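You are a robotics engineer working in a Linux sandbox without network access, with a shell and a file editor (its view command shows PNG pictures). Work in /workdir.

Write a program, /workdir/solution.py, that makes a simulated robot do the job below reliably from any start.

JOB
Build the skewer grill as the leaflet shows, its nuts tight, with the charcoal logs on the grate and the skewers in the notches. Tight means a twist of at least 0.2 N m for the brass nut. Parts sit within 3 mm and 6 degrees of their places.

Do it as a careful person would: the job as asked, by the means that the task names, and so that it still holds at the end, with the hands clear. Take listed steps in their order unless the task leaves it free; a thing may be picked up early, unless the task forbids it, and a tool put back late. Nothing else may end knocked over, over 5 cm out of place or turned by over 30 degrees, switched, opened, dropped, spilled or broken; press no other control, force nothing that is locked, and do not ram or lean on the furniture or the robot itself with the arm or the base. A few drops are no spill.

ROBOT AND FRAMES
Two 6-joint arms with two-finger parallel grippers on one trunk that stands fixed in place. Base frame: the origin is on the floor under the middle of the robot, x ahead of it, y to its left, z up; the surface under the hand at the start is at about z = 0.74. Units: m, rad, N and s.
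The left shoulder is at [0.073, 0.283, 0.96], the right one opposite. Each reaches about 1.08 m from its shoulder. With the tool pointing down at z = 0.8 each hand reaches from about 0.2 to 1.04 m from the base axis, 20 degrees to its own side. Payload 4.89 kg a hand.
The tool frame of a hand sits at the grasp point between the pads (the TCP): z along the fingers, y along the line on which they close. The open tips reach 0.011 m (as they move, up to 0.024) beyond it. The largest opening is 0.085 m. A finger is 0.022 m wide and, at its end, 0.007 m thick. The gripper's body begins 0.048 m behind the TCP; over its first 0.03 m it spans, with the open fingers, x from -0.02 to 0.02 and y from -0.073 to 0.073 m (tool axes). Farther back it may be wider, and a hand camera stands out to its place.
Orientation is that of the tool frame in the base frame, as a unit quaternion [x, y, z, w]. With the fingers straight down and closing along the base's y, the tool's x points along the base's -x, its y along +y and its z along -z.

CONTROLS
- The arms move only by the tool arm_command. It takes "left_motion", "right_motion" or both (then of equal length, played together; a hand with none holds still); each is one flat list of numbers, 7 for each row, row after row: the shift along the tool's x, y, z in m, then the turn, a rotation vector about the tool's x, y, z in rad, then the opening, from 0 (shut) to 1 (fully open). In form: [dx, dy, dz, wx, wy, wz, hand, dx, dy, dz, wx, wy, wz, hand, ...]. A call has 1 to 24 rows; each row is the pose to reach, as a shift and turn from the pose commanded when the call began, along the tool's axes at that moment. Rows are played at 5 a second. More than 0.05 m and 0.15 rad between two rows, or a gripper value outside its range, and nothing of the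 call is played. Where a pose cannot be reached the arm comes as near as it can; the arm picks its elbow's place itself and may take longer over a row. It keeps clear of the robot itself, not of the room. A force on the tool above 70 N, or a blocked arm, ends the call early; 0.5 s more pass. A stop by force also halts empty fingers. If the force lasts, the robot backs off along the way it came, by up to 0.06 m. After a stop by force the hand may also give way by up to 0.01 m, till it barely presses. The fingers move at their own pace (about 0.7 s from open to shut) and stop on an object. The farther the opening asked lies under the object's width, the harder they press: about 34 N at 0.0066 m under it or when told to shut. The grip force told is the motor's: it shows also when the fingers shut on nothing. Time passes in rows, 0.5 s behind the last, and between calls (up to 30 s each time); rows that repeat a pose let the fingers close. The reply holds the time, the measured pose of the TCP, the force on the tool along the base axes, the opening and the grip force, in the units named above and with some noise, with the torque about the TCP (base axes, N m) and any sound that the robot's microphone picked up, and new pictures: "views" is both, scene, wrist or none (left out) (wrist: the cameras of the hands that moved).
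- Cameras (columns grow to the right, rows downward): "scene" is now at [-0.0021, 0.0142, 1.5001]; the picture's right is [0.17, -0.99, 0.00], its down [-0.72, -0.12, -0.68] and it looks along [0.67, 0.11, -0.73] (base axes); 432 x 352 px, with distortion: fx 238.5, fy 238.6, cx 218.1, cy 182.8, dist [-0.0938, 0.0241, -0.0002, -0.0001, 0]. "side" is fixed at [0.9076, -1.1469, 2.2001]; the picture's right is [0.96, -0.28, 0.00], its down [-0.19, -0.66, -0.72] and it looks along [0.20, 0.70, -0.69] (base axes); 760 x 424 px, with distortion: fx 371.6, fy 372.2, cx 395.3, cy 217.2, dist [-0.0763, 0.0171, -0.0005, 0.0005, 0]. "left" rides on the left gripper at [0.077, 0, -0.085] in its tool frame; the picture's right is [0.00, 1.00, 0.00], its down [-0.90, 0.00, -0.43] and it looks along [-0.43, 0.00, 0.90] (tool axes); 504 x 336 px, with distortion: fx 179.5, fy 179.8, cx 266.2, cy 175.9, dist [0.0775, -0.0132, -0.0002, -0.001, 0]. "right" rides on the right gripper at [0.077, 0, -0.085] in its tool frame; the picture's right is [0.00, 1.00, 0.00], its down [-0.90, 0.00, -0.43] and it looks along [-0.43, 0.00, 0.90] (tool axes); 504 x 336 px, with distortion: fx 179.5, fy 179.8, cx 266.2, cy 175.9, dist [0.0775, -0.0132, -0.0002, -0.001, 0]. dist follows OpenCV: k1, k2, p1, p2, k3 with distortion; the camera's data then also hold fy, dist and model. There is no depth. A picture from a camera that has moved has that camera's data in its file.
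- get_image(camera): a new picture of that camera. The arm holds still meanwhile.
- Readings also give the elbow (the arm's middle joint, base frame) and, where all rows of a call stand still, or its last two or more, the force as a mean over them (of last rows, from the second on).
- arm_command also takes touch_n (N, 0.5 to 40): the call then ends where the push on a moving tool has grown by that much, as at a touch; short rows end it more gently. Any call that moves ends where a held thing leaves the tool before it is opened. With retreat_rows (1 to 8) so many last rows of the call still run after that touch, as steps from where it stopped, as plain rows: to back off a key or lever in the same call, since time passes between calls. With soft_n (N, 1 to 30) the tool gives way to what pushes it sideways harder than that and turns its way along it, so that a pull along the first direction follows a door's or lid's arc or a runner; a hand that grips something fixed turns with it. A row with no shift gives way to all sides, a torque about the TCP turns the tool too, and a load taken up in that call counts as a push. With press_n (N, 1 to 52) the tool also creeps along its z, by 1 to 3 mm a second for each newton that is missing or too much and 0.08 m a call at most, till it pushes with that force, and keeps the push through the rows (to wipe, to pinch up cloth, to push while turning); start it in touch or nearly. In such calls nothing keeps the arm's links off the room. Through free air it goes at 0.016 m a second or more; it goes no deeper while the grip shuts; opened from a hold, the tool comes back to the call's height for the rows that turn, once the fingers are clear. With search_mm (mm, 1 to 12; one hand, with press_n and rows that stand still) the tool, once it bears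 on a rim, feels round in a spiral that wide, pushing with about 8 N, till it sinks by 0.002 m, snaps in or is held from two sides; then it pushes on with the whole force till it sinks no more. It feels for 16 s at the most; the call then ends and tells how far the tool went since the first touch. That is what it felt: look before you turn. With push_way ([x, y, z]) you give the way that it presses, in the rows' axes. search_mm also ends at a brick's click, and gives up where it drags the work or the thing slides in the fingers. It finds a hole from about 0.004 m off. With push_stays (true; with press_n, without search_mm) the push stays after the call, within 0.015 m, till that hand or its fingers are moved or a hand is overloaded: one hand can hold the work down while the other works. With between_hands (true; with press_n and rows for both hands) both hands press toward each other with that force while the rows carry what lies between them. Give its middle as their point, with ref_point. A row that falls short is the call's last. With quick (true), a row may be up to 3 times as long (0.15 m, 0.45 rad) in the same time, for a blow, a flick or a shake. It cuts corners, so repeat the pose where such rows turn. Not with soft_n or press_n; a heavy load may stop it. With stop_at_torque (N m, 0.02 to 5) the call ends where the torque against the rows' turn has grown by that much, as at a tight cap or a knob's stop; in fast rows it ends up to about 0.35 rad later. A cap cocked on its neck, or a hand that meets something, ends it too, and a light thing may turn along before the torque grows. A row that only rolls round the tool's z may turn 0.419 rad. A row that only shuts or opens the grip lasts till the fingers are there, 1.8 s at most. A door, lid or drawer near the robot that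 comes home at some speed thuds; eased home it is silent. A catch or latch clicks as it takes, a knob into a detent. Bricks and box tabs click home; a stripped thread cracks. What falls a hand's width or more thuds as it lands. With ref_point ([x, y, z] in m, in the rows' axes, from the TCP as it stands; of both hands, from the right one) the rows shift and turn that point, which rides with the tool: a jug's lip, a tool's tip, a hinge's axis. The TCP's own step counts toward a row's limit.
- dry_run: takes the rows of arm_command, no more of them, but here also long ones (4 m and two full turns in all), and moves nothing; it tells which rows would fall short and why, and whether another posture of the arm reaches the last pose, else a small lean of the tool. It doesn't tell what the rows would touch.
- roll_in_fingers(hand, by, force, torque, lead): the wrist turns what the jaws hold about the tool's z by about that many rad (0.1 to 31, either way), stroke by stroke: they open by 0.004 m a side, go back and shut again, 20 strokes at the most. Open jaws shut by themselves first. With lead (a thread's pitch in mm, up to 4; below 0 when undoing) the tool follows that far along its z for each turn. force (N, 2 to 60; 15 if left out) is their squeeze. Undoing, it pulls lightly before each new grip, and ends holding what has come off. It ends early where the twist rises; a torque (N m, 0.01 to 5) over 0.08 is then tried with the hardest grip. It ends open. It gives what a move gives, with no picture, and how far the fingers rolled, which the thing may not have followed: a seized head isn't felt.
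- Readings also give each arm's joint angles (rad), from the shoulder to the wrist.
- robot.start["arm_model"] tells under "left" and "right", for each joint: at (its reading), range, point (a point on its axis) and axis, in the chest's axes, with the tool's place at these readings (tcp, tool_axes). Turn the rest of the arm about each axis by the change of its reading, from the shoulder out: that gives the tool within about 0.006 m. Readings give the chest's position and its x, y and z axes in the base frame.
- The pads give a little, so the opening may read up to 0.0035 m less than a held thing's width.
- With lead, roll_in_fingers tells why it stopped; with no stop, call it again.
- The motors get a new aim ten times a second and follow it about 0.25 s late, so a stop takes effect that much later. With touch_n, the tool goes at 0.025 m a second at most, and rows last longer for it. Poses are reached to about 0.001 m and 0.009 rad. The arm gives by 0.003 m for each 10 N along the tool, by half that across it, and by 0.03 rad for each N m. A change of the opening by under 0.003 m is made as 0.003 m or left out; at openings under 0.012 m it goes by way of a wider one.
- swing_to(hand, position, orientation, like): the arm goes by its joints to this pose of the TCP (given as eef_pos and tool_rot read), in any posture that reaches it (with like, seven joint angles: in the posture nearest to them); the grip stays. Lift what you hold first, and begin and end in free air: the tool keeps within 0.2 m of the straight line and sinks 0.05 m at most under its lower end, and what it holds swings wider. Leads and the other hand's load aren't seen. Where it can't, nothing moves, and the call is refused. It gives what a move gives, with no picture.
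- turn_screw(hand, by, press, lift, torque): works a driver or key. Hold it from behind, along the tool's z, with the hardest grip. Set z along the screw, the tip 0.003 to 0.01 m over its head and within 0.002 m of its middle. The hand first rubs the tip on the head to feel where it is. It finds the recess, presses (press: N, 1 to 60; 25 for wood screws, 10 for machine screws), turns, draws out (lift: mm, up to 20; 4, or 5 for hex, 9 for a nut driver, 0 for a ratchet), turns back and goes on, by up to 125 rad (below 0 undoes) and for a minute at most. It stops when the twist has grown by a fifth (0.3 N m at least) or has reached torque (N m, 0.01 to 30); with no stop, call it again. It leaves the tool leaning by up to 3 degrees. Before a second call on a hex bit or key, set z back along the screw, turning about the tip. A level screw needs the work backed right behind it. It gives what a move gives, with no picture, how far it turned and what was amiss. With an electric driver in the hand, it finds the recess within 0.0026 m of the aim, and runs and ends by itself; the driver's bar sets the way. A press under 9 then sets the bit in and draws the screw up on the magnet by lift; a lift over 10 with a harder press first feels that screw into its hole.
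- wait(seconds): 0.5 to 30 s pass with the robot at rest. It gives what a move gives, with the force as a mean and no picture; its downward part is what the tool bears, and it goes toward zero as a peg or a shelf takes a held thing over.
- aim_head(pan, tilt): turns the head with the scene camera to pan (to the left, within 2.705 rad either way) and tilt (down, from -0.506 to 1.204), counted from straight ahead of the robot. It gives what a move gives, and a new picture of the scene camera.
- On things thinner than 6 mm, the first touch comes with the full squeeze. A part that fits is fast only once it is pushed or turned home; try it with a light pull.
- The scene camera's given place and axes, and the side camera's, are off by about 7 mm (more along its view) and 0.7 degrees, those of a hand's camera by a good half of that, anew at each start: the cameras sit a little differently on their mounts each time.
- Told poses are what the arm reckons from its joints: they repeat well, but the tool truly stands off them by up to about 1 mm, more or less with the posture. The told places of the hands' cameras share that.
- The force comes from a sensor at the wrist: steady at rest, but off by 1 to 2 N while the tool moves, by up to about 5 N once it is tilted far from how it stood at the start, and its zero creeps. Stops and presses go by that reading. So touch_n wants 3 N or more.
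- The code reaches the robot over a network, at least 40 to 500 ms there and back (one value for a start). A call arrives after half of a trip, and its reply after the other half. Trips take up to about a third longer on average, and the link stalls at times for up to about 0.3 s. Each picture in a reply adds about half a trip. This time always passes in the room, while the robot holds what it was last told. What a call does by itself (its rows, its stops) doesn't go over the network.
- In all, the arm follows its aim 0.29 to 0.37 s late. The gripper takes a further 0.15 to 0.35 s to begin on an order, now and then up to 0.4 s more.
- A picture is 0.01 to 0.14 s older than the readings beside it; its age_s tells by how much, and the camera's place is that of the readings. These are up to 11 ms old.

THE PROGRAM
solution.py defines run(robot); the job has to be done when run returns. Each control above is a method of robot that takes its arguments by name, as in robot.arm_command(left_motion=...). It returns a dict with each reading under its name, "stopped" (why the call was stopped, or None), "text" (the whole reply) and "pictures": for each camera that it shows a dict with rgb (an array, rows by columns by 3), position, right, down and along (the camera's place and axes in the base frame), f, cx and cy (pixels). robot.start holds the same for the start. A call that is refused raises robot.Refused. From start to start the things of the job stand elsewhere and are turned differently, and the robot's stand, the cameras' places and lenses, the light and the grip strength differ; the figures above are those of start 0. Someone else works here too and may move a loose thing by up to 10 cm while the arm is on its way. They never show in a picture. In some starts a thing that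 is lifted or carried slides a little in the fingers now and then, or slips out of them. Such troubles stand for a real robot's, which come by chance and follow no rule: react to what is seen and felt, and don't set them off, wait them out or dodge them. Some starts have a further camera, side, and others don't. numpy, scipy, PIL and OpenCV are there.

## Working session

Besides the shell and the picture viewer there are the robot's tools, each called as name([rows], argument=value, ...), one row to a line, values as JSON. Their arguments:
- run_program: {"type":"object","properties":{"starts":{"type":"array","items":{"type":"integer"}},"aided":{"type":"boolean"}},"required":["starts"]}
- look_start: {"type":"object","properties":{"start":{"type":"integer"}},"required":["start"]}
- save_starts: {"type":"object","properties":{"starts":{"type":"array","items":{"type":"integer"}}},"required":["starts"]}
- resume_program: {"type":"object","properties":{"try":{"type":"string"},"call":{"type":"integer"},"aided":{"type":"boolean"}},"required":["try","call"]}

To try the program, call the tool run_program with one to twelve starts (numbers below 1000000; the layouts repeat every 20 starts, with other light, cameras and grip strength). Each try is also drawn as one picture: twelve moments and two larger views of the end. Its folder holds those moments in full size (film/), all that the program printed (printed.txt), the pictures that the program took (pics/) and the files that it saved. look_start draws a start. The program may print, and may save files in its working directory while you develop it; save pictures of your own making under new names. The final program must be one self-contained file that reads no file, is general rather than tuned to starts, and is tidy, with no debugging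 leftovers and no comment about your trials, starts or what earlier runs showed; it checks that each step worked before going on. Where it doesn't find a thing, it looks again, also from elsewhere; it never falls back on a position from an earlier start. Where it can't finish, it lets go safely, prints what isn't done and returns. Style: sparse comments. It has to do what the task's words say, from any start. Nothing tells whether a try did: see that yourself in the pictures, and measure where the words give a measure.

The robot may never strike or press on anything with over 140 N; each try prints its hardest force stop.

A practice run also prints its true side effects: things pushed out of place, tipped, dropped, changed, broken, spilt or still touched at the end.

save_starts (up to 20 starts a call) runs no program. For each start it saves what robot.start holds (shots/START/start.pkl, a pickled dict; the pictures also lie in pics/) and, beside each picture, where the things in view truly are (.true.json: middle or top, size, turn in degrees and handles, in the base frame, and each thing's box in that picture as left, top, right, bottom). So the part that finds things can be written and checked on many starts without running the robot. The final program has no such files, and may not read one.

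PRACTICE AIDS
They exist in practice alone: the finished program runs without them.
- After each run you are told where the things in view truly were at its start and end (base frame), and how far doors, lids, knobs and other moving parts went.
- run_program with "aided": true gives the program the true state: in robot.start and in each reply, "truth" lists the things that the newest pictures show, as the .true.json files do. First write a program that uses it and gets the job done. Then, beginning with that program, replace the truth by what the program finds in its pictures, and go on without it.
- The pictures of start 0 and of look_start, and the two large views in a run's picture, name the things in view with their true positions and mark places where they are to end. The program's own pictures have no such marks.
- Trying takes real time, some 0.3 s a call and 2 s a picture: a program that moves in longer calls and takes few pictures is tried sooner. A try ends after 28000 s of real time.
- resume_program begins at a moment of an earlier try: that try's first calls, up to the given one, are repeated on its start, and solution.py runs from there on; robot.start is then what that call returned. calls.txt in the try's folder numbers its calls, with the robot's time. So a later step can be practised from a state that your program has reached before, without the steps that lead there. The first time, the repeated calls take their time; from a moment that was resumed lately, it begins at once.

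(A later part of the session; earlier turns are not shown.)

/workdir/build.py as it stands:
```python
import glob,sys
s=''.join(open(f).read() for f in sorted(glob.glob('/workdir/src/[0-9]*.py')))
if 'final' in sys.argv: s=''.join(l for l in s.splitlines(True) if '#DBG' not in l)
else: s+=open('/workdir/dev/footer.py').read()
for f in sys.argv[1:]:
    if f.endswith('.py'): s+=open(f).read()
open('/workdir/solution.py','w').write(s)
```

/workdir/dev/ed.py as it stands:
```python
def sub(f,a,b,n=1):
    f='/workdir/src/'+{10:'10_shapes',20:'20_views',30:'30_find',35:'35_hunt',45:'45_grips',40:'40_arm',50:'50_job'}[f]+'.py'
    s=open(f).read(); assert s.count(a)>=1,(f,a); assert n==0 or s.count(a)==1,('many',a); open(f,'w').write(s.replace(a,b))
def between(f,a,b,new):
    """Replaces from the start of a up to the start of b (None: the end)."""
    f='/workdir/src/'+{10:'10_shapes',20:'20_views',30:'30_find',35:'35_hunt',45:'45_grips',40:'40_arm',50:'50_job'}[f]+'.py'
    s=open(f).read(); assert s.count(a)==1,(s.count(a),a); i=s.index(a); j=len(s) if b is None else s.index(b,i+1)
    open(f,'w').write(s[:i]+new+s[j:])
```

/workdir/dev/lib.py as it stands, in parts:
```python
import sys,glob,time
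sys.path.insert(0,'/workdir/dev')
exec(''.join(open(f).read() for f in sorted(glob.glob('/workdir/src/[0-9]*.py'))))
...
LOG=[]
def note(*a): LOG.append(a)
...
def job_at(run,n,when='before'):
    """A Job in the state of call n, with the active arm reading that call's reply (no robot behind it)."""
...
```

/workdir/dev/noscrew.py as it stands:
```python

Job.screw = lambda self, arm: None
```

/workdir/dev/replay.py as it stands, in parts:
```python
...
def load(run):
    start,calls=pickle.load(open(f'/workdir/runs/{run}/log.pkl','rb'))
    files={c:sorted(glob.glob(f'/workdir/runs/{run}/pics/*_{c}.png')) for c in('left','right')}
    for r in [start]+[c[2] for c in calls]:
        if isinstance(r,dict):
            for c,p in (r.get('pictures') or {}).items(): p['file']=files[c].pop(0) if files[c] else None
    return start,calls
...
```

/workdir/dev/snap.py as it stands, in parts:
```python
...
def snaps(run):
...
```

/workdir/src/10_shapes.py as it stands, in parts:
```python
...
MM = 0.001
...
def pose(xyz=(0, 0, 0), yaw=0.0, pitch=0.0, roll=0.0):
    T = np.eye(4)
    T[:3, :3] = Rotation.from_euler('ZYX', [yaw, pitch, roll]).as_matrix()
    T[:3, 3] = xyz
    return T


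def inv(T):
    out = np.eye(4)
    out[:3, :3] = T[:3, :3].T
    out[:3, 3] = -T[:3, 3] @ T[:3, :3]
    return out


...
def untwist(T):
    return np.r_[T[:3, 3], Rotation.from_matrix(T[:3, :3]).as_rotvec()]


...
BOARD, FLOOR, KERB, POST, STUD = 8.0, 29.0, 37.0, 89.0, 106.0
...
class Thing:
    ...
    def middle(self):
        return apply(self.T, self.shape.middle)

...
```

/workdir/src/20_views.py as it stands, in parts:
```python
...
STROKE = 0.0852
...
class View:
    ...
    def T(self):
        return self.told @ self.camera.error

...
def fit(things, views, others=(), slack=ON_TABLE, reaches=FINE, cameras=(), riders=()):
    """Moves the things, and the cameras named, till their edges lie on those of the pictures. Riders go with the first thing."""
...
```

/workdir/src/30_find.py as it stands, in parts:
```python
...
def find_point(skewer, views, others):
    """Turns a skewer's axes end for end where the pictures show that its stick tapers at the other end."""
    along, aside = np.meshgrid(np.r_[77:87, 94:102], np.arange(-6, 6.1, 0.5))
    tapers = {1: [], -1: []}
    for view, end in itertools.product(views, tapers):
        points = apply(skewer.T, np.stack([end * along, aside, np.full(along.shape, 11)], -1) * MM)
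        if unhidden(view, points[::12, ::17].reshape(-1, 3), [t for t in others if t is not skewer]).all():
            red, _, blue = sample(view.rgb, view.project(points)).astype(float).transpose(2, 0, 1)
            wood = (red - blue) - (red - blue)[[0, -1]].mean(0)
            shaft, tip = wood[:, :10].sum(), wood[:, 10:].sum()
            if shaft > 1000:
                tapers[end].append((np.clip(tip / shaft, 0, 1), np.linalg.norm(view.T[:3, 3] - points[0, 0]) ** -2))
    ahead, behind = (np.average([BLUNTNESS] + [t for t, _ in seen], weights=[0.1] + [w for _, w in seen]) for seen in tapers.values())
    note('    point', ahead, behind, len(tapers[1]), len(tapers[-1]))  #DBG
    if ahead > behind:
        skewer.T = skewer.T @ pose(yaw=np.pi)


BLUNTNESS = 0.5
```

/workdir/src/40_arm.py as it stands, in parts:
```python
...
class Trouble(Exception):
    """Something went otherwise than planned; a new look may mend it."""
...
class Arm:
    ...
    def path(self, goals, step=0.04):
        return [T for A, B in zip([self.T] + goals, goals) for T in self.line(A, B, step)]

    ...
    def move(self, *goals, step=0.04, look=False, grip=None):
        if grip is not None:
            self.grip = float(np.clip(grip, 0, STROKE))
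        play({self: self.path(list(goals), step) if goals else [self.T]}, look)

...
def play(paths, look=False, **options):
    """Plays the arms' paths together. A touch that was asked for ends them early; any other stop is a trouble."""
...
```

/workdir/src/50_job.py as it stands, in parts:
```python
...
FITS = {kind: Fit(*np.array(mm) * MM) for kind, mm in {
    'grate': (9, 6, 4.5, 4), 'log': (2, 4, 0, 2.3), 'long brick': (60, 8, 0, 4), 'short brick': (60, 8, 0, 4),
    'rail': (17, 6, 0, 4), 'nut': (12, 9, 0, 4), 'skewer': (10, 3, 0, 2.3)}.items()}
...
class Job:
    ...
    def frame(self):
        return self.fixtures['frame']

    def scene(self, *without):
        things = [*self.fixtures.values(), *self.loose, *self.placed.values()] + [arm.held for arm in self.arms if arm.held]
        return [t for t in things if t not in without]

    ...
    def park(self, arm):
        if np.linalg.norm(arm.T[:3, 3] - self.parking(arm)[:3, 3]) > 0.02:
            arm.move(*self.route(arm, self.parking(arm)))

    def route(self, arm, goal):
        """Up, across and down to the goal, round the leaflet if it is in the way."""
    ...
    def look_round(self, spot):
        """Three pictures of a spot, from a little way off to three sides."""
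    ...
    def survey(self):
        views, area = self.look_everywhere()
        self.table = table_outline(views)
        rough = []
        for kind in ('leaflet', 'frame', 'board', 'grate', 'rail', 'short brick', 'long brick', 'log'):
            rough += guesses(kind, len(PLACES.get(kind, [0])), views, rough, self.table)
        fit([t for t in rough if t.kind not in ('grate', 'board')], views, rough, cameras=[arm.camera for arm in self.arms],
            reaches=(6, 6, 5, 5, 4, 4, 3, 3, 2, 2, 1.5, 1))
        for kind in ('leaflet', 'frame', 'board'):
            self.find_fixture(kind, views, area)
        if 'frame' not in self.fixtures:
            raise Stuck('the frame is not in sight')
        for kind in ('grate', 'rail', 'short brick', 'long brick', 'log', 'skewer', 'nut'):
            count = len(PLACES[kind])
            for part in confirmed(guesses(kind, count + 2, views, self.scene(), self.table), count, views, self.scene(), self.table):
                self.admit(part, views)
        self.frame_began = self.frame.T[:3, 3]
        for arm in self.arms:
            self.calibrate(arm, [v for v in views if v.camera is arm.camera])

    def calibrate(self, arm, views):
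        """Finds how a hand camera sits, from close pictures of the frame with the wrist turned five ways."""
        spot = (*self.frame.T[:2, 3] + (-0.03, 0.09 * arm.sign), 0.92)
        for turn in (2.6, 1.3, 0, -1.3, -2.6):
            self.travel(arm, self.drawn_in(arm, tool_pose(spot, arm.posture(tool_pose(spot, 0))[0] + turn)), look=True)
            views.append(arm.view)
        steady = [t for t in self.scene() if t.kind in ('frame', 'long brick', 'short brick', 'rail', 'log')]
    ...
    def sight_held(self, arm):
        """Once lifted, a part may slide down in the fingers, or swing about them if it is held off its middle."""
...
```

```bash
cd /workdir/dev && export OMP_NUM_THREADS=1 OPENBLAS_NUM_THREADS=1 && cat > /tmp/e.py <<'E'
import sys; sys.path.insert(0,'/workdir/dev')
from ed import *
sub(30,"np.average([BLUNTNESS] +","np.average([0.5] +")
sub(30,"\n\nBLUNTNESS = 0.5\n","")
sub(50,"""            self.calibrate(arm, [v for v in views if v.camera is arm.camera])
""","""            self.calibrate(arm, [v for v in views if v.camera is arm.camera])
        skewers = [t for t in self.loose if t.kind == 'skewer']
        if skewers:
            views += self.look_round(np.mean([t.middle[:2] for t in skewers], axis=0))[0]
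        for skewer in skewers:
            fit([skewer], views[-3:], self.scene())
            find_point(skewer, views, self.scene())
""")
E
python3 /tmp/e.py; tail -5 ../src/30_find.py; cat > v3.py <<'E'
from lib import *
for run in sys.argv[1:]:
    calls=RP.load(run)[1]; snaps=pickle.load(open(f'/workdir/runs/{run}/states.pkl','rb')); hold=None; low={}
    for n in range(1,len(calls)):
        st=snaps.get(n-1)
        if not st or not st['held']: hold=None; continue
        r=calls[n-1][2]
        if not isinstance(r,dict) or not r.get('pictures') or r.get('stopped'): continue
        side=list(st['held'])[0]
        if r[side+'_opening']<0.0015: continue
        j=job_at(run,n); arm=j.active
        if hold is None: hold=arm.hold
        arm.hold=hold; arm.held.T=arm.T@hold; LOG.clear(); bad=''
        try: j.sight_held(arm)
        except Trouble as e: bad='TROUBLE'
        hold=arm.hold; h=LOG[-1]; old=snaps[n]['held'].get(side) if n in snaps else None
        d=untwist(inv(old[1])@hold)*1000 if old else np.zeros(6)
        low.setdefault(arm.held.kind,[]).append(h[2] or -1)
        if bad or abs(h[1][:3]).max()>1 or abs(h[1][3:]).max()>15: print(run,n,arm.held.kind,bad,h[1].round(1),round(h[2] or -1,2),'vs v3',d.round(1))
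    print(run,{k:'%.2f/%.2f'%(min(v),np.median(v)) for k,v in low.items()},flush=True)
E
(python3 v3.py 010_start0 010_start6 010_start17 010_start14 > a.txt 2>&1 & python3 v3.py 010_start7 010_start9 010_start4 010_start11 > b.txt 2>&1; wait); cat a.txt b.txt
```

```text
                tapers[end].append((np.clip(tip / shaft, 0, 1), np.linalg.norm(view.T[:3, 3] - points[0, 0]) ** -2))
    ahead, behind = (np.average([0.5] + [t for t, _ in seen], weights=[0.1] + [w for _, w in seen]) for seen in tapers.values())
    note('    point', ahead, behind, len(tapers[1]), len(tapers[-1]))  #DBG
    if ahead > behind:
        skewer.T = skewer.T @ pose(yaw=np.pi)
010_start0 181 short brick  [-0.   0.1 -6.2 -0.   0.3 -1.5] 1.0 vs v3 [ 0.  -0.  -0.  -0.  -0.2 -0. ]
010_start0 {'grate': '0.71/0.75', 'log': '0.88/0.95', 'long brick': '0.90/1.00', 'short brick': '0.92/0.96', 'rail': '0.95/0.97', 'nut': '0.86/0.93', 'skewer': '0.62/0.68'}
010_start6 {'grate': '0.75/0.76', 'log': '0.84/0.98', 'long brick': '0.98/1.00', 'short brick': '0.94/1.00', 'rail': '0.93/0.97', 'nut': '0.89/0.93', 'skewer': '0.53/0.66'}
010_start17 179 short brick  [-0.   0.2 -6.1  0.   0.  -2.6] 1.0 vs v3 [ 0.  -0.  -0.   0.  -0.1 -0. ]
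010_start17 {'grate': '0.72/0.76', 'log': '0.79/0.94', 'long brick': '0.95/1.00', 'short brick': '0.93/0.99', 'rail': '0.78/0.96', 'nut': '0.86/0.90', 'skewer': '0.57/0.66'}
010_start14 39 grate TROUBLE [-10.1   0.1 -10.4   1.3 291.1   2. ] 0.61 vs v3 [ 0.6 -0.2 -4.7  1.7 94.9 -1.4]
010_start14 41 grate TROUBLE [-11.2   0.1  -7.9   1.5 283.2   0.1] 0.44 vs v3 [  6.2  -0.    0.7   3.5 -60.7   3.4]
010_start14 42 grate TROUBLE [ -4.4   0.   -2.1   0.8 130.    1.1] 0.46 vs v3 [ 2.  -0.  -1.7  4.1 68.6  4.9]
010_start14 {'grate': '0.44/0.53'}
010_start7 104 log  [ 0.  -0.1 -3.   0.  -0.2  0.5] 0.85 vs v3 [ 0.   0.1 -0.2  0.   0.1  0.5]
010_start7 {'grate': '0.74/0.77', 'log': '0.65/0.89', 'long brick': '0.98/1.00', 'short brick': '0.96/0.99', 'rail': '0.92/0.96', 'nut': '0.86/0.95', 'skewer': '0.57/0.68'}
010_start9 {'grate': '0.76/0.81', 'log': '0.87/0.90', 'long brick': '0.94/1.00', 'short brick': '0.97/0.98', 'rail': '0.96/0.97', 'nut': '0.57/0.96', 'skewer': '0.43/0.64'}
010_start4 {'grate': '0.78/0.82', 'log': '0.89/0.98', 'long brick': '0.98/1.00', 'short brick': '0.83/0.98', 'rail': '0.93/0.96', 'nut': '0.71/0.88'}
010_start11 187 rail TROUBLE [   1.1   -0.1   -2.2    0.1 -110.    -0.6] 0.95 vs v3 [-2.4 -0.1  0.2  0.2 -5.5  1.6]
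010_start11 {'grate': '0.74/0.76', 'log': '0.88/0.92', 'long brick': '0.98/1.00', 'short brick': '0.87/0.97', 'rail': '0.90/0.92'}
```

```bash
cd /workdir && cat > dev/drops.py <<'E'

import random as _random
STEPS = 140
DROP = {'grate': 0.3, 'log': 0.15, 'long brick': 0.12, 'short brick': 0.15, 'rail': 0.25, 'nut': 0.15, 'skewer': 0.15}
_rng, _put = _random.Random(), Job.put
def _put2(self, arm, place, seat):
    part = arm.held
    if _rng.random() < DROP[part.kind]:
        goal = self.frame.T @ seat @ pose((0, 0, max(FITS[part.kind].entry + 0.015, (STUD + 15 - place[2]) * MM))) @ inv(arm.hold)
        for other in self.arms:
            if other is not arm: self.park(other)
        poses = arm.path(self.route(arm, goal)); k = _rng.randrange(1, len(poses) + 1)
        play({arm: poses[:k]})
        note('DROP', part.kind, part.middle * 1000, k, len(poses))
        arm.held = None; arm.grip = min(STROKE, arm.opening + 0.006)
        play({arm: poses[k:k + 3] or poses[-1:]})
        arm.move(grip=0)
        raise Trouble('dropped on purpose')
    _put(self, arm, place, seat)
Job.put = _put2
E
python3 build.py dev/noscrew.py dev/drops.py && python3 -c "import solution"
```

```text
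(no output)
```

run_program(starts=[2,5,8,11,14,16])

```text
start 2: the program ran to its end; ended at 1136 s after 420 calls; force stops 0; side effects: sg skewer2 broken; picture: runs/011_start2/film.png
truly, at the start (base frame, m): skewer grill frame middle [0.71, -0.06, 0.793], turned -90.0 degrees; long firebrick middle [0.475, 0.393, 0.77], turned 109.0 degrees; long firebrick middle [0.874, 0.126, 0.77], turned -41.0 degrees; long firebrick middle [0.649, 0.204, 0.77], turned -116.0 degrees; long firebrick middle [0.741, 0.165, 0.77], turned 95.0 degrees; short firebrick middle [0.56, 0.211, 0.77], turned 103.0 degrees; short firebrick middle [0.641, 0.417, 0.77], turned 48.0 degrees; fire grate middle [0.642, -0.277, 0.749], turned -4.0 degrees; charcoal log middle [0.637, 0.309, 0.754], turned 87.0 degrees; charcoal log middle [0.797, 0.232, 0.754], turned -53.0 degrees; charcoal log middle [0.845, 0.346, 0.754], turned -22.0 degrees; notched rail middle [0.47, -0.096, 0.751], turned -88.0 degrees; notched rail middle [0.535, -0.066, 0.751], turned -90.0 degrees; chicken skewer middle [0.698, -0.409, 0.759], turned -114.0 degrees; chicken skewer middle [0.677, -0.455, 0.759], turned -112.0 degrees; chicken skewer middle [0.657, -0.502, 0.759], turned -116.0 degrees
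truly, at the end (base frame, m): skewer grill frame middle [0.71, -0.06, 0.793], turned -90.0 degrees; long firebrick middle [0.769, 0.003, 0.799], turned 90.0 degrees; long firebrick middle [0.651, -0.123, 0.799], turned -90.0 degrees; long firebrick middle [0.768, -0.123, 0.799], turned -90.0 degrees; long firebrick middle [0.651, 0.003, 0.799], turned 90.0 degrees; short firebrick middle [0.709, -0.194, 0.799], turned 0.0 degrees; short firebrick middle [0.709, 0.075, 0.799], turned 0.0 degrees; fire grate middle [0.71, -0.06, 0.778], turned 90.0 degrees; charcoal log middle [0.71, 0.011, 0.801], turned -83.0 degrees; charcoal log middle [0.71, -0.131, 0.801], turned 79.0 degrees; charcoal log middle [0.71, -0.06, 0.801], turned -51.0 degrees; notched rail middle [0.768, -0.059, 0.84], turned -90.0 degrees; notched rail middle [0.652, -0.061, 0.84], turned -90.0 degrees; chicken skewer middle [0.708, 0.008, 0.842], turned -90.0 degrees; chicken skewer middle [0.71, -0.037, 0.842], turned -90.0 degrees; chicken skewer middle [0.71, -0.083, 0.842], turned -90.0 degrees
The grill is built.

start 5: the program ran to its end; ended at 699 s after 237 calls; force stops 0; side effects: none; picture: runs/011_start5/film.png
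truly, at the start (base frame, m): skewer grill frame middle [0.71, 0.09, 0.793], turned -90.0 degrees; long firebrick middle [0.557, 0.411, 0.77], turned -110.0 degrees; long firebrick middle [0.598, 0.19, 0.77], turned 111.0 degrees; long firebrick middle [0.662, 0.35, 0.77], turned 83.0 degrees; long firebrick middle [0.803, 0.364, 0.77], turned -126.0 degrees; short firebrick middle [0.481, 0.507, 0.77], turned 60.0 degrees; short firebrick middle [0.453, 0.235, 0.77], turned 101.0 degrees; fire grate middle [0.622, -0.125, 0.749], turned -5.0 degrees; charcoal log middle [0.645, 0.471, 0.754], turned 84.0 degrees; charcoal log middle [0.711, 0.507, 0.754], turned -57.0 degrees; charcoal log middle [0.804, 0.487, 0.754], turned -62.0 degrees; notched rail middle [0.5, 0.085, 0.751], turned -91.0 degrees; notched rail middle [0.539, 0.09, 0.751], turned -90.0 degrees; chicken skewer middle [0.622, -0.249, 0.759], turned -71.0 degrees; chicken skewer middle [0.638, -0.297, 0.759], turned -69.0 degrees; chicken skewer middle [0.655, -0.345, 0.759], turned -73.0 degrees
truly, at the end (base frame, m): skewer grill frame middle [0.71, 0.09, 0.793], turned -90.0 degrees; long firebrick middle [0.652, 0.154, 0.799], turned -89.0 degrees; long firebrick middle [0.768, 0.026, 0.799], turned 90.0 degrees; long firebrick middle [0.768, 0.153, 0.799], turned 90.0 degrees; long firebrick middle [0.652, 0.027, 0.799], turned -90.0 degrees; short firebrick middle [0.71, -0.045, 0.799], turned 0.0 degrees; short firebrick middle [0.71, 0.225, 0.799], turned -180.0 degrees; fire grate middle [0.71, 0.09, 0.778], turned 90.0 degrees; charcoal log middle [0.71, 0.02, 0.801], turned 127.0 degrees; charcoal log middle [0.71, 0.16, 0.801], turned -114.0 degrees; charcoal log middle [0.71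, 0.09, 0.801], turned -178.0 degrees; notched rail middle [0.768, 0.091, 0.84], turned -90.0 degrees; notched rail middle [0.621, 0.09, 0.751], turned -87.0 degrees; chicken skewer middle [0.622, -0.249, 0.759], turned -71.0 degrees; chicken skewer middle [0.638, -0.297, 0.759], turned -69.0 degrees; chicken skewer middle [0.655, -0.345, 0.759], turned -73.0 degrees
Stopped: a rail lies where no hand can take it.
Not in place: 1 x rail, 4 x nut, 4 x skewer.

start 8: the program ran to its end; ended at 935 s after 262 calls; force stops 0; side effects: none; picture: runs/011_start8/film.png
truly, at the start (base frame, m): skewer grill frame middle [0.671, 0.151, 0.793], turned 169.0 degrees; long firebrick middle [0.423, 0.395, 0.77], turned 85.0 degrees; long firebrick middle [0.531, 0.351, 0.77], turned 106.0 degrees; long firebrick middle [0.595, 0.343, 0.77], turned -87.0 degrees; long firebrick middle [0.718, 0.328, 0.77], turned -27.0 degrees; short firebrick middle [0.512, 0.484, 0.77], turned 139.0 degrees; short firebrick middle [0.796, 0.437, 0.77], turned -121.0 degrees; fire grate middle [0.58, -0.12, 0.749], turned 0.0 degrees; charcoal log middle [0.59, 0.459, 0.754], turned 80.0 degrees; charcoal log middle [0.657, 0.506, 0.754], turned -31.0 degrees; charcoal log middle [0.705, 0.423, 0.754], turned -62.0 degrees; notched rail middle [0.434, 0.073, 0.751], turned -96.0 degrees; notched rail middle [0.489, 0.09, 0.751], turned -90.0 degrees; chicken skewer middle [0.608, -0.247, 0.759], turned -124.0 degrees; chicken skewer middle [0.579, -0.29, 0.759], turned -122.0 degrees; chicken skewer middle [0.551, -0.332, 0.759], turned -125.0 degrees
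truly, at the end (base frame, m): skewer grill frame middle [0.668, 0.151, 0.793], turned 168.0 degrees; long firebrick middle [0.423, 0.395, 0.77], turned 85.0 degrees; long firebrick middle [0.743, 0.194, 0.799], turned -12.0 degrees; long firebrick middle [0.731, 0.253, 0.749], turned -16.0 degrees; long firebrick middle [0.619, 0.22, 0.799], turned -12.0 degrees; short firebrick middle [0.512, 0.484, 0.77], turned 139.0 degrees; short firebrick middle [0.796, 0.437, 0.77], turned -121.0 degrees; fire grate middle [0.669, 0.15, 0.778], turned -11.0 degrees; charcoal log middle [0.601, 0.164, 0.801], turned 78.0 degrees; charcoal log middle [0.736, 0.138, 0.801], turned -124.0 degrees; charcoal log middle [0.67, 0.15, 0.801], turned -151.0 degrees; notched rail middle [0.434, 0.073, 0.751], turned -96.0 degrees; notched rail middle [0.489, 0.09, 0.751], turned -90.0 degrees; chicken skewer middle [0.608, -0.247, 0.759], turned -124.0 degrees; chicken skewer middle [0.579, -0.29, 0.759], turned -122.0 degrees; chicken skewer middle [0.551, -0.332, 0.759], turned -125.0 degrees
Stopped: a long brick lies where no hand can take it.
Not in place: 2 x long brick, 2 x short brick, 2 x rail, 4 x nut, 4 x skewer.

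start 11: the program ran to its end; ended at 964 s after 291 calls; force stops 0; side effects: none; picture: runs/011_start11/film.png
truly, at the start (base frame, m): skewer grill frame middle [0.729, -0.007, 0.793], turned -95.0 degrees; long firebrick middle [0.544, 0.232, 0.77], turned -96.0 degrees; long firebrick middle [0.513, 0.377, 0.77], turned 102.0 degrees; long firebrick middle [0.646, 0.178, 0.77], turned 7.0 degrees; long firebrick middle [0.756, 0.247, 0.77], turned -33.0 degrees; short firebrick middle [1.007, 0.274, 0.77], turned 166.0 degrees; short firebrick middle [0.581, 0.418, 0.77], turned -120.0 degrees; fire grate middle [0.787, -0.214, 0.749], turned -2.0 degrees; charcoal log middle [0.685, 0.366, 0.754], turned 126.0 degrees; charcoal log middle [0.863, 0.289, 0.754], turned -31.0 degrees; charcoal log middle [0.82, 0.388, 0.754], turned -50.0 degrees; notched rail middle [0.547, -0.035, 0.751], turned -89.0 degrees; notched rail middle [0.609, -0.011, 0.751], turned -90.0 degrees; chicken skewer middle [0.753, -0.332, 0.759], turned -86.0 degrees; chicken skewer middle [0.757, -0.383, 0.759], turned -84.0 degrees; chicken skewer middle [0.761, -0.434, 0.759], turned -87.0 degrees
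truly, at the end (base frame, m): skewer grill frame middle [0.729, -0.007, 0.793], turned -95.0 degrees; long firebrick middle [0.782, -0.076, 0.799], turned -95.0 degrees; long firebrick middle [0.793, 0.05, 0.799], turned 85.0 degrees; long firebrick middle [0.678, 0.061, 0.799], turned 85.0 degrees; long firebrick middle [0.666, -0.066, 0.799], turned -95.0 degrees; short firebrick middle [0.718, -0.142, 0.799], turned 176.0 degrees; short firebrick middle [0.741, 0.127, 0.799], turned 175.0 degrees; fire grate middle [0.729, -0.008, 0.778], turned 85.0 degrees; charcoal log middle [0.722, -0.086, 0.801], turned -61.0 degrees; charcoal log middle [0.734, -0.014, 0.801], turned -46.0 degrees; charcoal log middle [0.574, -0.01, 0.754], turned -1.0 degrees; notched rail middle [0.672, -0.003, 0.84], turned -95.0 degrees; notched rail middle [0.787, -0.012, 0.84], turned -95.0 degrees; chicken skewer middle [0.753, -0.332, 0.759], turned -86.0 degrees; chicken skewer middle [0.757, -0.383, 0.759], turned -84.0 degrees; chicken skewer middle [0.761, -0.434, 0.759], turned -87.0 degrees
Stopped: a log lies where no hand can take it.
Not in place: 2 x log, 4 x nut, 4 x skewer.

start 14: the program ran to its end; ended at 1045 s after 358 calls; force stops 0; side effects: none; picture: runs/011_start14/film.png
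truly, at the start (base frame, m): skewer grill frame middle [0.81, 0.09, 0.793], turned -90.0 degrees; long firebrick middle [0.621, 0.341, 0.77], turned -67.0 degrees; long firebrick middle [0.773, 0.583, 0.77], turned -140.0 degrees; long firebrick middle [0.962, 0.445, 0.77], turned 63.0 degrees; long firebrick middle [0.819, 0.336, 0.77], turned 117.0 degrees; short firebrick middle [0.649, 0.529, 0.77], turned -41.0 degrees; short firebrick middle [0.733, 0.303, 0.77], turned -81.0 degrees; fire grate middle [0.804, -0.123, 0.749], turned 2.0 degrees; charcoal log middle [0.73, 0.432, 0.754], turned 75.0 degrees; charcoal log middle [0.787, 0.472, 0.754], turned -45.0 degrees; charcoal log middle [0.849, 0.482, 0.754], turned -88.0 degrees; notched rail middle [0.58, 0.055, 0.751], turned -88.0 degrees; notched rail middle [0.63, 0.09, 0.751], turned -91.0 degrees; chicken skewer middle [0.808, -0.2, 0.759], turned -88.0 degrees; chicken skewer middle [0.81, -0.251, 0.759], turned -87.0 degrees; chicken skewer middle [0.811, -0.302, 0.759], turned -90.0 degrees
truly, at the end (base frame, m): skewer grill frame middle [0.81, 0.09, 0.793], turned -90.0 degrees; long firebrick middle [0.751, 0.154, 0.799], turned -90.0 degrees; long firebrick middle [0.867, 0.026, 0.799], turned 90.0 degrees; long firebrick middle [0.868, 0.153, 0.799], turned 90.0 degrees; long firebrick middle [0.751, 0.026, 0.799], turned 90.0 degrees; short firebrick middle [0.81, 0.225, 0.799], turned 0.0 degrees; short firebrick middle [0.81, -0.046, 0.799], turned 180.0 degrees; fire grate middle [0.809, 0.09, 0.778], turned 90.0 degrees; charcoal log middle [0.81, 0.019, 0.801], turned 180.0 degrees; charcoal log middle [0.81, 0.161, 0.801], turned 0.0 degrees; charcoal log middle [0.809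, 0.09, 0.801], turned -85.0 degrees; notched rail middle [0.868, 0.089, 0.84], turned -90.0 degrees; notched rail middle [0.752, 0.09, 0.84], turned -90.0 degrees; chicken skewer middle [0.808, -0.2, 0.759], turned -88.0 degrees; chicken skewer middle [0.81, -0.251, 0.759], turned -87.0 degrees; chicken skewer middle [0.811, -0.302, 0.759], turned -90.0 degrees
Stopped: a nut lies where no hand can take it.
Not in place: 1 x nut, 4 x skewer.

start 16: the program ran to its end; ended at 1561 s after 455 calls; force stops 0; side effects: none; picture: runs/011_start16/film.png
truly, at the start (base frame, m): skewer grill frame middle [0.81, 0.09, 0.793], turned -90.0 degrees; long firebrick middle [0.667, 0.552, 0.77], turned 91.0 degrees; long firebrick middle [0.665, 0.383, 0.77], turned 77.0 degrees; long firebrick middle [0.942, 0.16, 0.77], turned 80.0 degrees; long firebrick middle [0.762, 0.392, 0.77], turned 173.0 degrees; short firebrick middle [0.582, 0.417, 0.77], turned -134.0 degrees; short firebrick middle [0.925, 0.357, 0.77], turned 163.0 degrees; fire grate middle [0.73, -0.12, 0.749], turned 0.0 degrees; charcoal log middle [0.741, 0.488, 0.754], turned 86.0 degrees; charcoal log middle [0.802, 0.492, 0.754], turned -34.0 degrees; charcoal log middle [0.886, 0.508, 0.754], turned -63.0 degrees; notched rail middle [0.583, 0.098, 0.751], turned -94.0 degrees; notched rail middle [0.639, 0.09, 0.751], turned -90.0 degrees; chicken skewer middle [0.823, -0.207, 0.759], turned -96.0 degrees; chicken skewer middle [0.817, -0.258, 0.759], turned -95.0 degrees; chicken skewer middle [0.812, -0.309, 0.759], turned -98.0 degrees
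truly, at the end (base frame, m): skewer grill frame middle [0.81, 0.09, 0.793], turned -90.0 degrees; long firebrick middle [0.867, 0.026, 0.799], turned 89.0 degrees; long firebrick middle [0.867, 0.153, 0.799], turned 90.0 degrees; long firebrick middle [0.751, 0.154, 0.799], turned 90.0 degrees; long firebrick middle [0.751, 0.026, 0.799], turned 90.0 degrees; short firebrick middle [0.81, -0.045, 0.799], turned -180.0 degrees; short firebrick middle [0.81, 0.225, 0.799], turned -180.0 degrees; fire grate middle [0.81, 0.09, 0.778], turned -90.0 degrees; charcoal log middle [0.81, 0.091, 0.801], turned -107.0 degrees; charcoal log middle [0.809, 0.16, 0.801], turned -180.0 degrees; charcoal log middle [0.811, 0.02, 0.801], turned 96.0 degrees; notched rail middle [0.868, 0.089, 0.84], turned -90.0 degrees; notched rail middle [0.752, 0.09, 0.84], turned -90.0 degrees; chicken skewer middle [0.81, 0.068, 0.842], turned -90.0 degrees; chicken skewer middle [0.809, 0.02, 0.842], turned -90.0 degrees; chicken skewer middle [0.81, 0.113, 0.842], turned -90.0 degrees
The grill is built.
```

```bash
cd /workdir; for s in 5 8 11 14; do echo == $s; grep "TROUBLE\|UNPLACED\|shift\|TEXT\|REFUSED\|hunt\|DROP" runs/011_start$s/notes.txt | awk '{k=$1" "$2" "$3; if(k!=p || $2!="hunt")print; p=k}' | cut -c1-200; done
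```

```text
== 5
207 DROP rail [556.2 90.1 885.7] 5 9
209 TROUBLE dropped on purpose [651.5 89.5 907.3]
212     hunt rail [620.0 90.8 751.0] up [0.0 0.0 100.0] yaw 92.8 1.87 0.883 0.842
212     hunt nut [594.0 -54.2 747.1] up [-0.0 -0.0 100.0] yaw -17.6 1.16 0.41 0.579
215     hunt nut [594.1 -54.2 747.1] up [-0.0 -0.0 100.0] yaw 23.1 1.75 0.75 0.833
218     hunt nut [594.2 -53.7 747.1] up [0.0 0.0 100.0] yaw -152 1.83 0.965 0.698
218 UNPLACED log (-70.5, 0, 47.0, 0)
218     hunt log [708.9 20.4 800.9] up [-0.0 -0.0 100.0] yaw -89.2 1.37 0.887 0.309
218 shift nut [594.2 -53.7 747.1] up [0.0 0.0 100.0] to [540.0 -10.0 740.0] [0.0 0.0 100.0] 1.29 0.243 left w 25 55 tool [0.0 -0.0 -100.0]
233     hunt nut [538.9 -9.0 747.1] up [0.0 0.0 100.0] yaw -145 1.79 0.951 0.664
233 UNPLACED log (0, 0, 47.0, 0)
233 UNPLACED log (-70.5, 0, 47.0, 0)
233     hunt log [709.3 19.0 800.9] up [-0.0 0.0 100.0] yaw 90.8 1.28 0.858 0.262
236     hunt log [708.8 90.4 800.9] up [-0.0 -0.0 100.0] yaw 90.4 1.18 0.896 0.117
== 8
75 TEXT row 6 (left hand): the held thing left the tool; the commanded pose is now the measured one
75 TROUBLE the log has slipped out of the fingers [592.0 475.7 793.9]
79     hunt log [594.9 459.6 753.9] up [0.0 0.0 100.0] yaw 74 1.79 0.923 0.697
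87 DROP log [595.8 338.2 886.9] 11 22
89 TROUBLE dropped on purpose [607.6 288.5 906.4]
92     hunt log [558.1 285.7 753.9] up [-0.0 0.0 100.0] yaw 63.5 1.73 0.864 0.884
92 UNPLACED log (0, 0, 47.0, 0)
92     hunt log [662.0 152.1 800.9] up [-0.0 0.0 100.0] yaw 170 1.22 0.92 0.133
92     hunt long brick [495.1 342.2 749.0] up [-0.0 -100.0 0.0] yaw -74.6 2.68 0.756 1.76
95     hunt log [671.4 150.7 800.9] up [-0.0 0.0 100.0] yaw -11 1.22 0.91 0.144
98     hunt long brick [495.0 342.1 749.0] up [-0.0 100.0 0.0] yaw 105 2.49 0.865 1.45
98 shift log [558.4 285.6 753.9] up [-0.0 0.0 100.0] to [720.0 -130.0 739.9] [0.0 0.0 100.0] 2.93 0.691 left w 60 85.2 tool [37.7 -19.1 -90.6]
114     hunt log [721.7 -130.4 753.9] up [0.0 -0.0 100.0] yaw -150 1.88 0.968 0.746
121 DROP log [625.5 110.5 888.8] 11 14
123 TROUBLE dropped on purpose [600.9 165.1 889.1]
126     hunt log [604.9 141.5 800.9] up [-0.0 0.0 100.0] yaw -11 1.25 0.908 0.171
133 DROP log [601.5 164.6 888.5] 2 3
135 TROUBLE dropped on purpose [601.8 164.8 889.2]
138     hunt log [601.4 165.2 800.9] up [-0.0 0.0 100.0] yaw 172 1.18 0.925 0.0958
138 UNPLACED log (70.5, 0, 47.0, 0)
138     hunt log [596.7 165.9 800.9] up [-0.0 0.0 100.0] yaw 171 1.08 0.849 0.0687
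145 DROP log [602.0 164.6 889.4] 2 3
147 TROUBLE dropped on purpose [603.3 165.3 889.6]
150     hunt log [609.3 163.9 800.9] up [0.0 -0.0 100.0] yaw -8.22 1.2 0.961 0.0714
170 shift long brick [495.6 342.7 749.0] up [0.0 100.0 0.0] to [630.0 -130.0 798.0] [-100.0 0.0 0.0] 14.6 0.606 left w 60 85.2 tool [-15.9 58.0 -79.9]
184     hunt long brick [659.6 -129.6 798.0] up [100.0 0.0 0.0] yaw -83.9 1.8 0.952 0.675
184 shift long brick [659.6 -129.6 798.0] up [100.0 0.0 0.0] to [630.0 -130.0 740.0] [0.0 0.0 100.0] 2.63 0.588 left w 18 48 tool [78.8 0.2 -61.6]
199     hunt long brick [630.1 -129.4 770.0] up [-0.0 -0.0 100.0] yaw 150 1.74 0.889 0.68
241 DROP long brick [622.9 282.2 905.0] 8 21
243 TROUBLE dropped on purpose [648.3 230.3 934.8]
246     hunt long brick [731.0 253.4 749.0] up [0.0 100.0 0.0] yaw -15.6 2.46 0.926 1.36
246 shift nut [831.2 306.3 747.1] up [-0.0 -0.0 100.0] to [570.0 -100.0 740.0] [0.0 0.0 100.0] 0 0.355 left w 25 55 tool [0.0 -0.0 -100.0]
254 TEXT heard: thud / row 19 (left hand): the held thing left the tool; the commanded pose is now the measured one
254 TROUBLE the nut has slipped out of the fingers [568.5 -99.7 874.2]
257     hunt nut [683.2 -116.8 747.1] up [-0.0 0.0 100.0] yaw 74.1 1.64 0.958 0.509
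261     hunt nut [683.9 -117.7 747.1] up [0.0 -0.0 100.0] yaw -103 1.8 1 0.625
== 11
28 TROUBLE the grate is not where it was [823.6 -215.8 792.6]
32     hunt grate [829.2 -249.1 749.0] up [0.0 -0.0 100.0] yaw 175 1.76 0.891 0.696
197 DROP rail [732.4 -11.1 887.4] 8 11
199 TROUBLE dropped on purpose [787.6 -11.0 896.3]
202     hunt rail [769.2 -11.3 840.0] up [-0.0 -0.0 100.0] yaw -94.2 2.36 0.893 1.3
228 DROP nut [615.5 260.5 794.0] 1 10
230 TROUBLE dropped on purpose [615.9 260.3 903.3]
233     hunt nut [643.2 236.5 747.1] up [-0.0 -0.0 100.0] yaw 96.5 1.76 1 0.594
240 DROP nut [683.2 132.5 881.7] 21 22
242 TROUBLE dropped on purpose [684.0 131.6 888.6]
245     hunt nut [715.0 99.0 799.5] up [-25.9 96.6 -0.0] yaw 66.6 1.64 0.735 0.738
245 UNPLACED log (70.5, 0, 47.0, 0)
245     hunt log [737.1 61.4 800.9] up [-0.0 -0.0 100.0] yaw 81.2 1.23 0.906 0.159
245 shift log [737.1 61.4 800.9] up [-0.0 -0.0 100.0] to [570.0 -10.0 739.9] [0.0 0.0 100.0] 6.75 0.175 left w 60 80 tool [20.5 -3.2 -97.8]
250 TEXT row 2 (left hand): the held thing left the tool; the commanded pose is now the measured one
250 TROUBLE an arm was stopped: row 2 (left hand): the held thing left the tool; the commanded pose is now the measured one [733.0 62.6 838.9]
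254 UNPLACED log (0, 0, 47.0, 0)
254     hunt log [732.2 -14.9 800.9] up [-0.0 -0.0 100.0] yaw -93.9 0.959 0.775 0.0221
254 shift log [738.3 62.3 800.9] up [-0.0 -0.0 100.0] to [570.0 -10.0 739.9] [0.0 0.0 100.0] 5.71 0.175 right w 60 80 tool [41.8 -6.2 -90.6]
261 TEXT row 2 (right hand): the held thing left the tool; the commanded pose is now the measured one
261 TROUBLE an arm was stopped: row 2 (right hand): the held thing left the tool; the commanded pose is now the measured one [733.4 63.3 824.2]
266     hunt log [768.4 33.3 799.8] up [-0.3 49.6 86.8] yaw -95 0.954 0.926 0.0644
266 shift log [733.1 -9.9 800.9] up [0.0 -0.0 100.0] to [570.0 -10.0 739.9] [0.0 0.0 100.0] 5.06 0.175 left w 60 85.2 tool [-0.0 -0.0 -100.0]
273 TROUBLE the fingers did not close on the log [733.3 -12.5 879.5]
276 shift log [768.1 32.8 799.8] up [-0.3 49.6 86.8] to [570.0 -10.0 739.9] [0.0 0.0 100.0] 5.06 0.175 left w 60 85.2 tool [20.7 -1.5 -97.8]
290     hunt log [573.7 -9.8 753.9] up [0.0 -0.0 100.0] yaw -90.9 1.84 0.977 0.693
== 14
32 TROUBLE the grate does not sit in the fingers as it should [769.0 -125.1 794.2]
39     hunt grate [599.3 -339.5 749.0] up [-0.0 0.0 100.0] yaw -90.2 1.77 0.889 0.708
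83 DROP log [766.4 312.6 888.9] 8 14
85 TROUBLE dropped on purpose [795.3 211.7 903.1]
88     hunt log [771.6 286.6 753.9] up [-0.0 0.0 100.0] yaw -54.3 1.97 0.882 0.918
96 DROP log [799.3 296.1 888.0] 9 14
98 TROUBLE dropped on purpose [807.7 180.6 902.4]
101     hunt log [808.1 294.2 753.9] up [0.0 0.0 100.0] yaw -58.9 2 0.83 1
104     hunt log [808.2 294.3 753.9] up [-0.0 -0.0 100.0] yaw 121 1.9 0.913 0.817
104 shift log [765.6 292.0 753.9] up [-0.0 0.0 100.0] to [600.0 -280.0 739.9] [0.0 0.0 100.0] 8.54 1.36 left w 60 67 tool [-37.6 -27.8 -88.4]
121     hunt log [598.8 -279.4 753.9] up [0.0 0.0 100.0] yaw 90.4 1.88 0.947 0.763
135 shift log [808.2 294.3 753.9] up [-0.0 -0.0 100.0] to [690.0 -100.0 739.9] [0.0 0.0 100.0] 4.11 1.53 left w 60 67 tool [17.8 10.7 -97.8]
149     hunt log [688.1 -99.4 753.9] up [0.0 -0.0 100.0] yaw -90.3 1.78 0.97 0.644
164 UNPLACED log (70.5, 0, 47.0, 0)
164     hunt log [807.2 161.1 800.9] up [0.0 0.0 100.0] yaw -89.4 1.34 0.939 0.23
251 TROUBLE the short brick is not where it was [732.1 304.4 899.5]
254     hunt short brick [725.5 303.8 770.0] up [0.0 -0.0 100.0] yaw 88.2 1.74 0.948 0.622
352 DROP nut [723.4 53.9 882.7] 8 27
354 TROUBLE dropped on purpose [748.6 36.9 901.8]
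357     hunt nut [742.5 50.7 747.1] up [0.0 -0.0 100.0] yaw 66.5 1.2 0.968 0.0664
```

```bash
cd /workdir && for s in 2 16; do echo == $s; grep "TROUBLE\|UNPLACED\|shift\|TEXT\|REFUSED\|hunt\|DROP" runs/011_start$s/notes.txt | awk '{k=$1" "$2" "$3; if(k!=p || $2!="hunt")print; p=k}' | cut -c1-200; done; ls runs/011_start5 runs/011_start5/film
```

```text
== 2
33 DROP grate [700.6 -92.9 885.9] 16 20
35 TROUBLE dropped on purpose [710.0 -94.9 900.2]
38     hunt grate [706.9 -77.5 804.1] up [-23.1 -0.3 97.3] yaw 75.3 1.2 0.911 0.288
38 shift grate [706.9 -77.5 804.1] up [-23.1 -0.3 97.3] to [630.0 -280.0 740.0] [0.0 0.0 100.0] 6.2 2.11 right w 58 85.2 tool [5.5 20.0 -97.8]
52     hunt grate [632.9 -279.8 749.0] up [-0.0 0.0 100.0] yaw -0.137 1.72 0.896 0.653
191 DROP short brick [710.2 75.9 904.8] 14 15
193 TROUBLE dropped on purpose [709.6 75.3 921.1]
196     hunt short brick [709.0 75.2 799.0] up [-0.0 -0.0 100.0] yaw -0.0239 2.04 0.979 0.891
248 TEXT row 4 (left hand): the held thing left the tool; the commanded pose is now the measured one
248 TROUBLE the nut has slipped out of the fingers [588.0 317.8 898.0]
251     hunt nut [546.3 322.3 747.1] up [-0.0 -0.0 100.0] yaw 107 1.76 0.944 0.65
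257 TEXT row 6 (left hand): the held thing left the tool; the commanded pose is now the measured one
257 TROUBLE the nut has slipped out of the fingers [543.8 322.0 786.7]
261     hunt nut [546.3 323.3 747.1] up [-0.0 -0.0 100.0] yaw -120 1.76 1 0.593
299 TROUBLE the nut does not go into its place [652.6 75.0 872.4]
306     hunt nut [538.5 23.1 747.1] up [-0.0 -0.0 100.0] yaw 87.7 1.73 1 0.558
397 DROP skewer [711.9 -37.9 885.8] 15 16
399 TROUBLE dropped on purpose [631.9 -36.8 891.0]
402     hunt skewer [708.7 -37.6 845.0] up [-0.0 -0.0 100.0] yaw 0.557 1.73 0.806 0.788
== 16
34 TROUBLE the grate does not sit in the fingers as it should [810.4 125.3 885.6]
42     hunt grate [600.6 -220.2 749.0] up [-0.0 -0.0 100.0] yaw -90 1.84 0.926 0.746
65 TROUBLE the log is not where it was [886.4 508.4 807.1]
69     hunt log [855.2 433.6 753.9] up [0.0 0.0 100.0] yaw 82.6 2 0.958 0.877
89 DROP log [808.2 252.7 888.9] 11 15
91 TROUBLE dropped on purpose [809.9 147.4 903.7]
94     hunt log [792.7 265.1 768.9] up [52.1 36.9 77.0] yaw -114 1.79 0.97 0.818
97     hunt log [793.0 264.6 769.2] up [52.2 39.5 75.6] yaw -114 1.59 0.888 0.704
97 shift log [793.0 264.6 769.2] up [52.2 39.5 75.6] to [630.0 -160.0 739.9] [0.0 0.0 100.0] 0.853 0.645 left w 32 62 tool [35.1 -26.3 -89.9]
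111     hunt log [630.3 -159.8 753.9] up [-0.0 -0.0 100.0] yaw -120 1.8 0.958 0.675
232 DROP rail [751.4 88.8 886.8] 8 9
234 TROUBLE dropped on purpose [751.8 88.7 891.2]
237     hunt rail [752.4 90.2 840.0] up [-0.0 -0.0 100.0] yaw -90.2 2.72 0.904 1.65
290 TEXT heard: thud / row 5 (left hand): the held thing left the tool; the commanded pose is now the measured one
290 TROUBLE the nut has slipped out of the fingers [700.7 -2.0 902.9]
293     hunt nut [680.6 12.7 747.1] up [0.0 0.0 100.0] yaw 106 1.82 0.979 0.672
305 shift nut [707.8 184.6 747.1] up [-0.0 0.0 100.0] to [630.0 -10.0 740.0] [0.0 0.0 100.0] 1.3 0.242 left w 25 55 tool [20.0 -5.6 -97.8]
318     hunt nut [629.3 -9.1 747.1] up [-0.0 0.0 100.0] yaw 109 1.88 1 0.707
373 DROP skewer [807.7 -340.4 886.6] 5 18
375 TROUBLE dropped on purpose [729.9 -214.7 904.4]
378     hunt skewer [932.3 46.1 845.0] up [-0.0 -0.0 100.0] yaw -119 0.0627 0 -0.0142
382     hunt skewer [847.5 -92.5 1007.2] up [0.0 0.0 100.0] yaw 110 -0.45 0 0
393     hunt skewer [1232.9 348.2 840.0] up [-0.0 -0.0 100.0] yaw -81.5 -0.33 0 0
412     hunt skewer [799.4 147.6 848.3] up [-8.7 4.3 99.5] yaw 9.26 2.09 0.895 1.2
419 DROP skewer [805.1 152.8 892.5] 3 6
421 TROUBLE dropped on purpose [730.2 158.9 890.4]
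424     hunt skewer [804.5 160.0 845.0] up [0.0 -0.0 100.0] yaw 179 2.03 0.812 1.05
442 UNPLACED skewer (69, 0, 91.0, 1.5707963267948966)
442     hunt skewer [812.3 158.8 845.0] up [-0.0 0.0 100.0] yaw 180 2.1 0.819 1.13
449 DROP skewer [810.0 158.3 872.3] 3 3
451 TROUBLE dropped on purpose [888.2 159.2 892.3]
454     hunt skewer [809.2 158.7 845.0] up [0.0 -0.0 100.0] yaw -180 2.21 0.898 1.16
runs/011_start5:
calls.txt
film
film.png
log.pkl
notes.txt
pics
printed.txt
solution.py
states.pkl

runs/011_start5/film:
00_0s.png
01_30s.png
02_89s.png
03_110s.png
04_142s.png
05_187s.png
06_234s.png
07_297s.png
08_371s.png
09_436s.png
10_552s.png
11_699s.png
```

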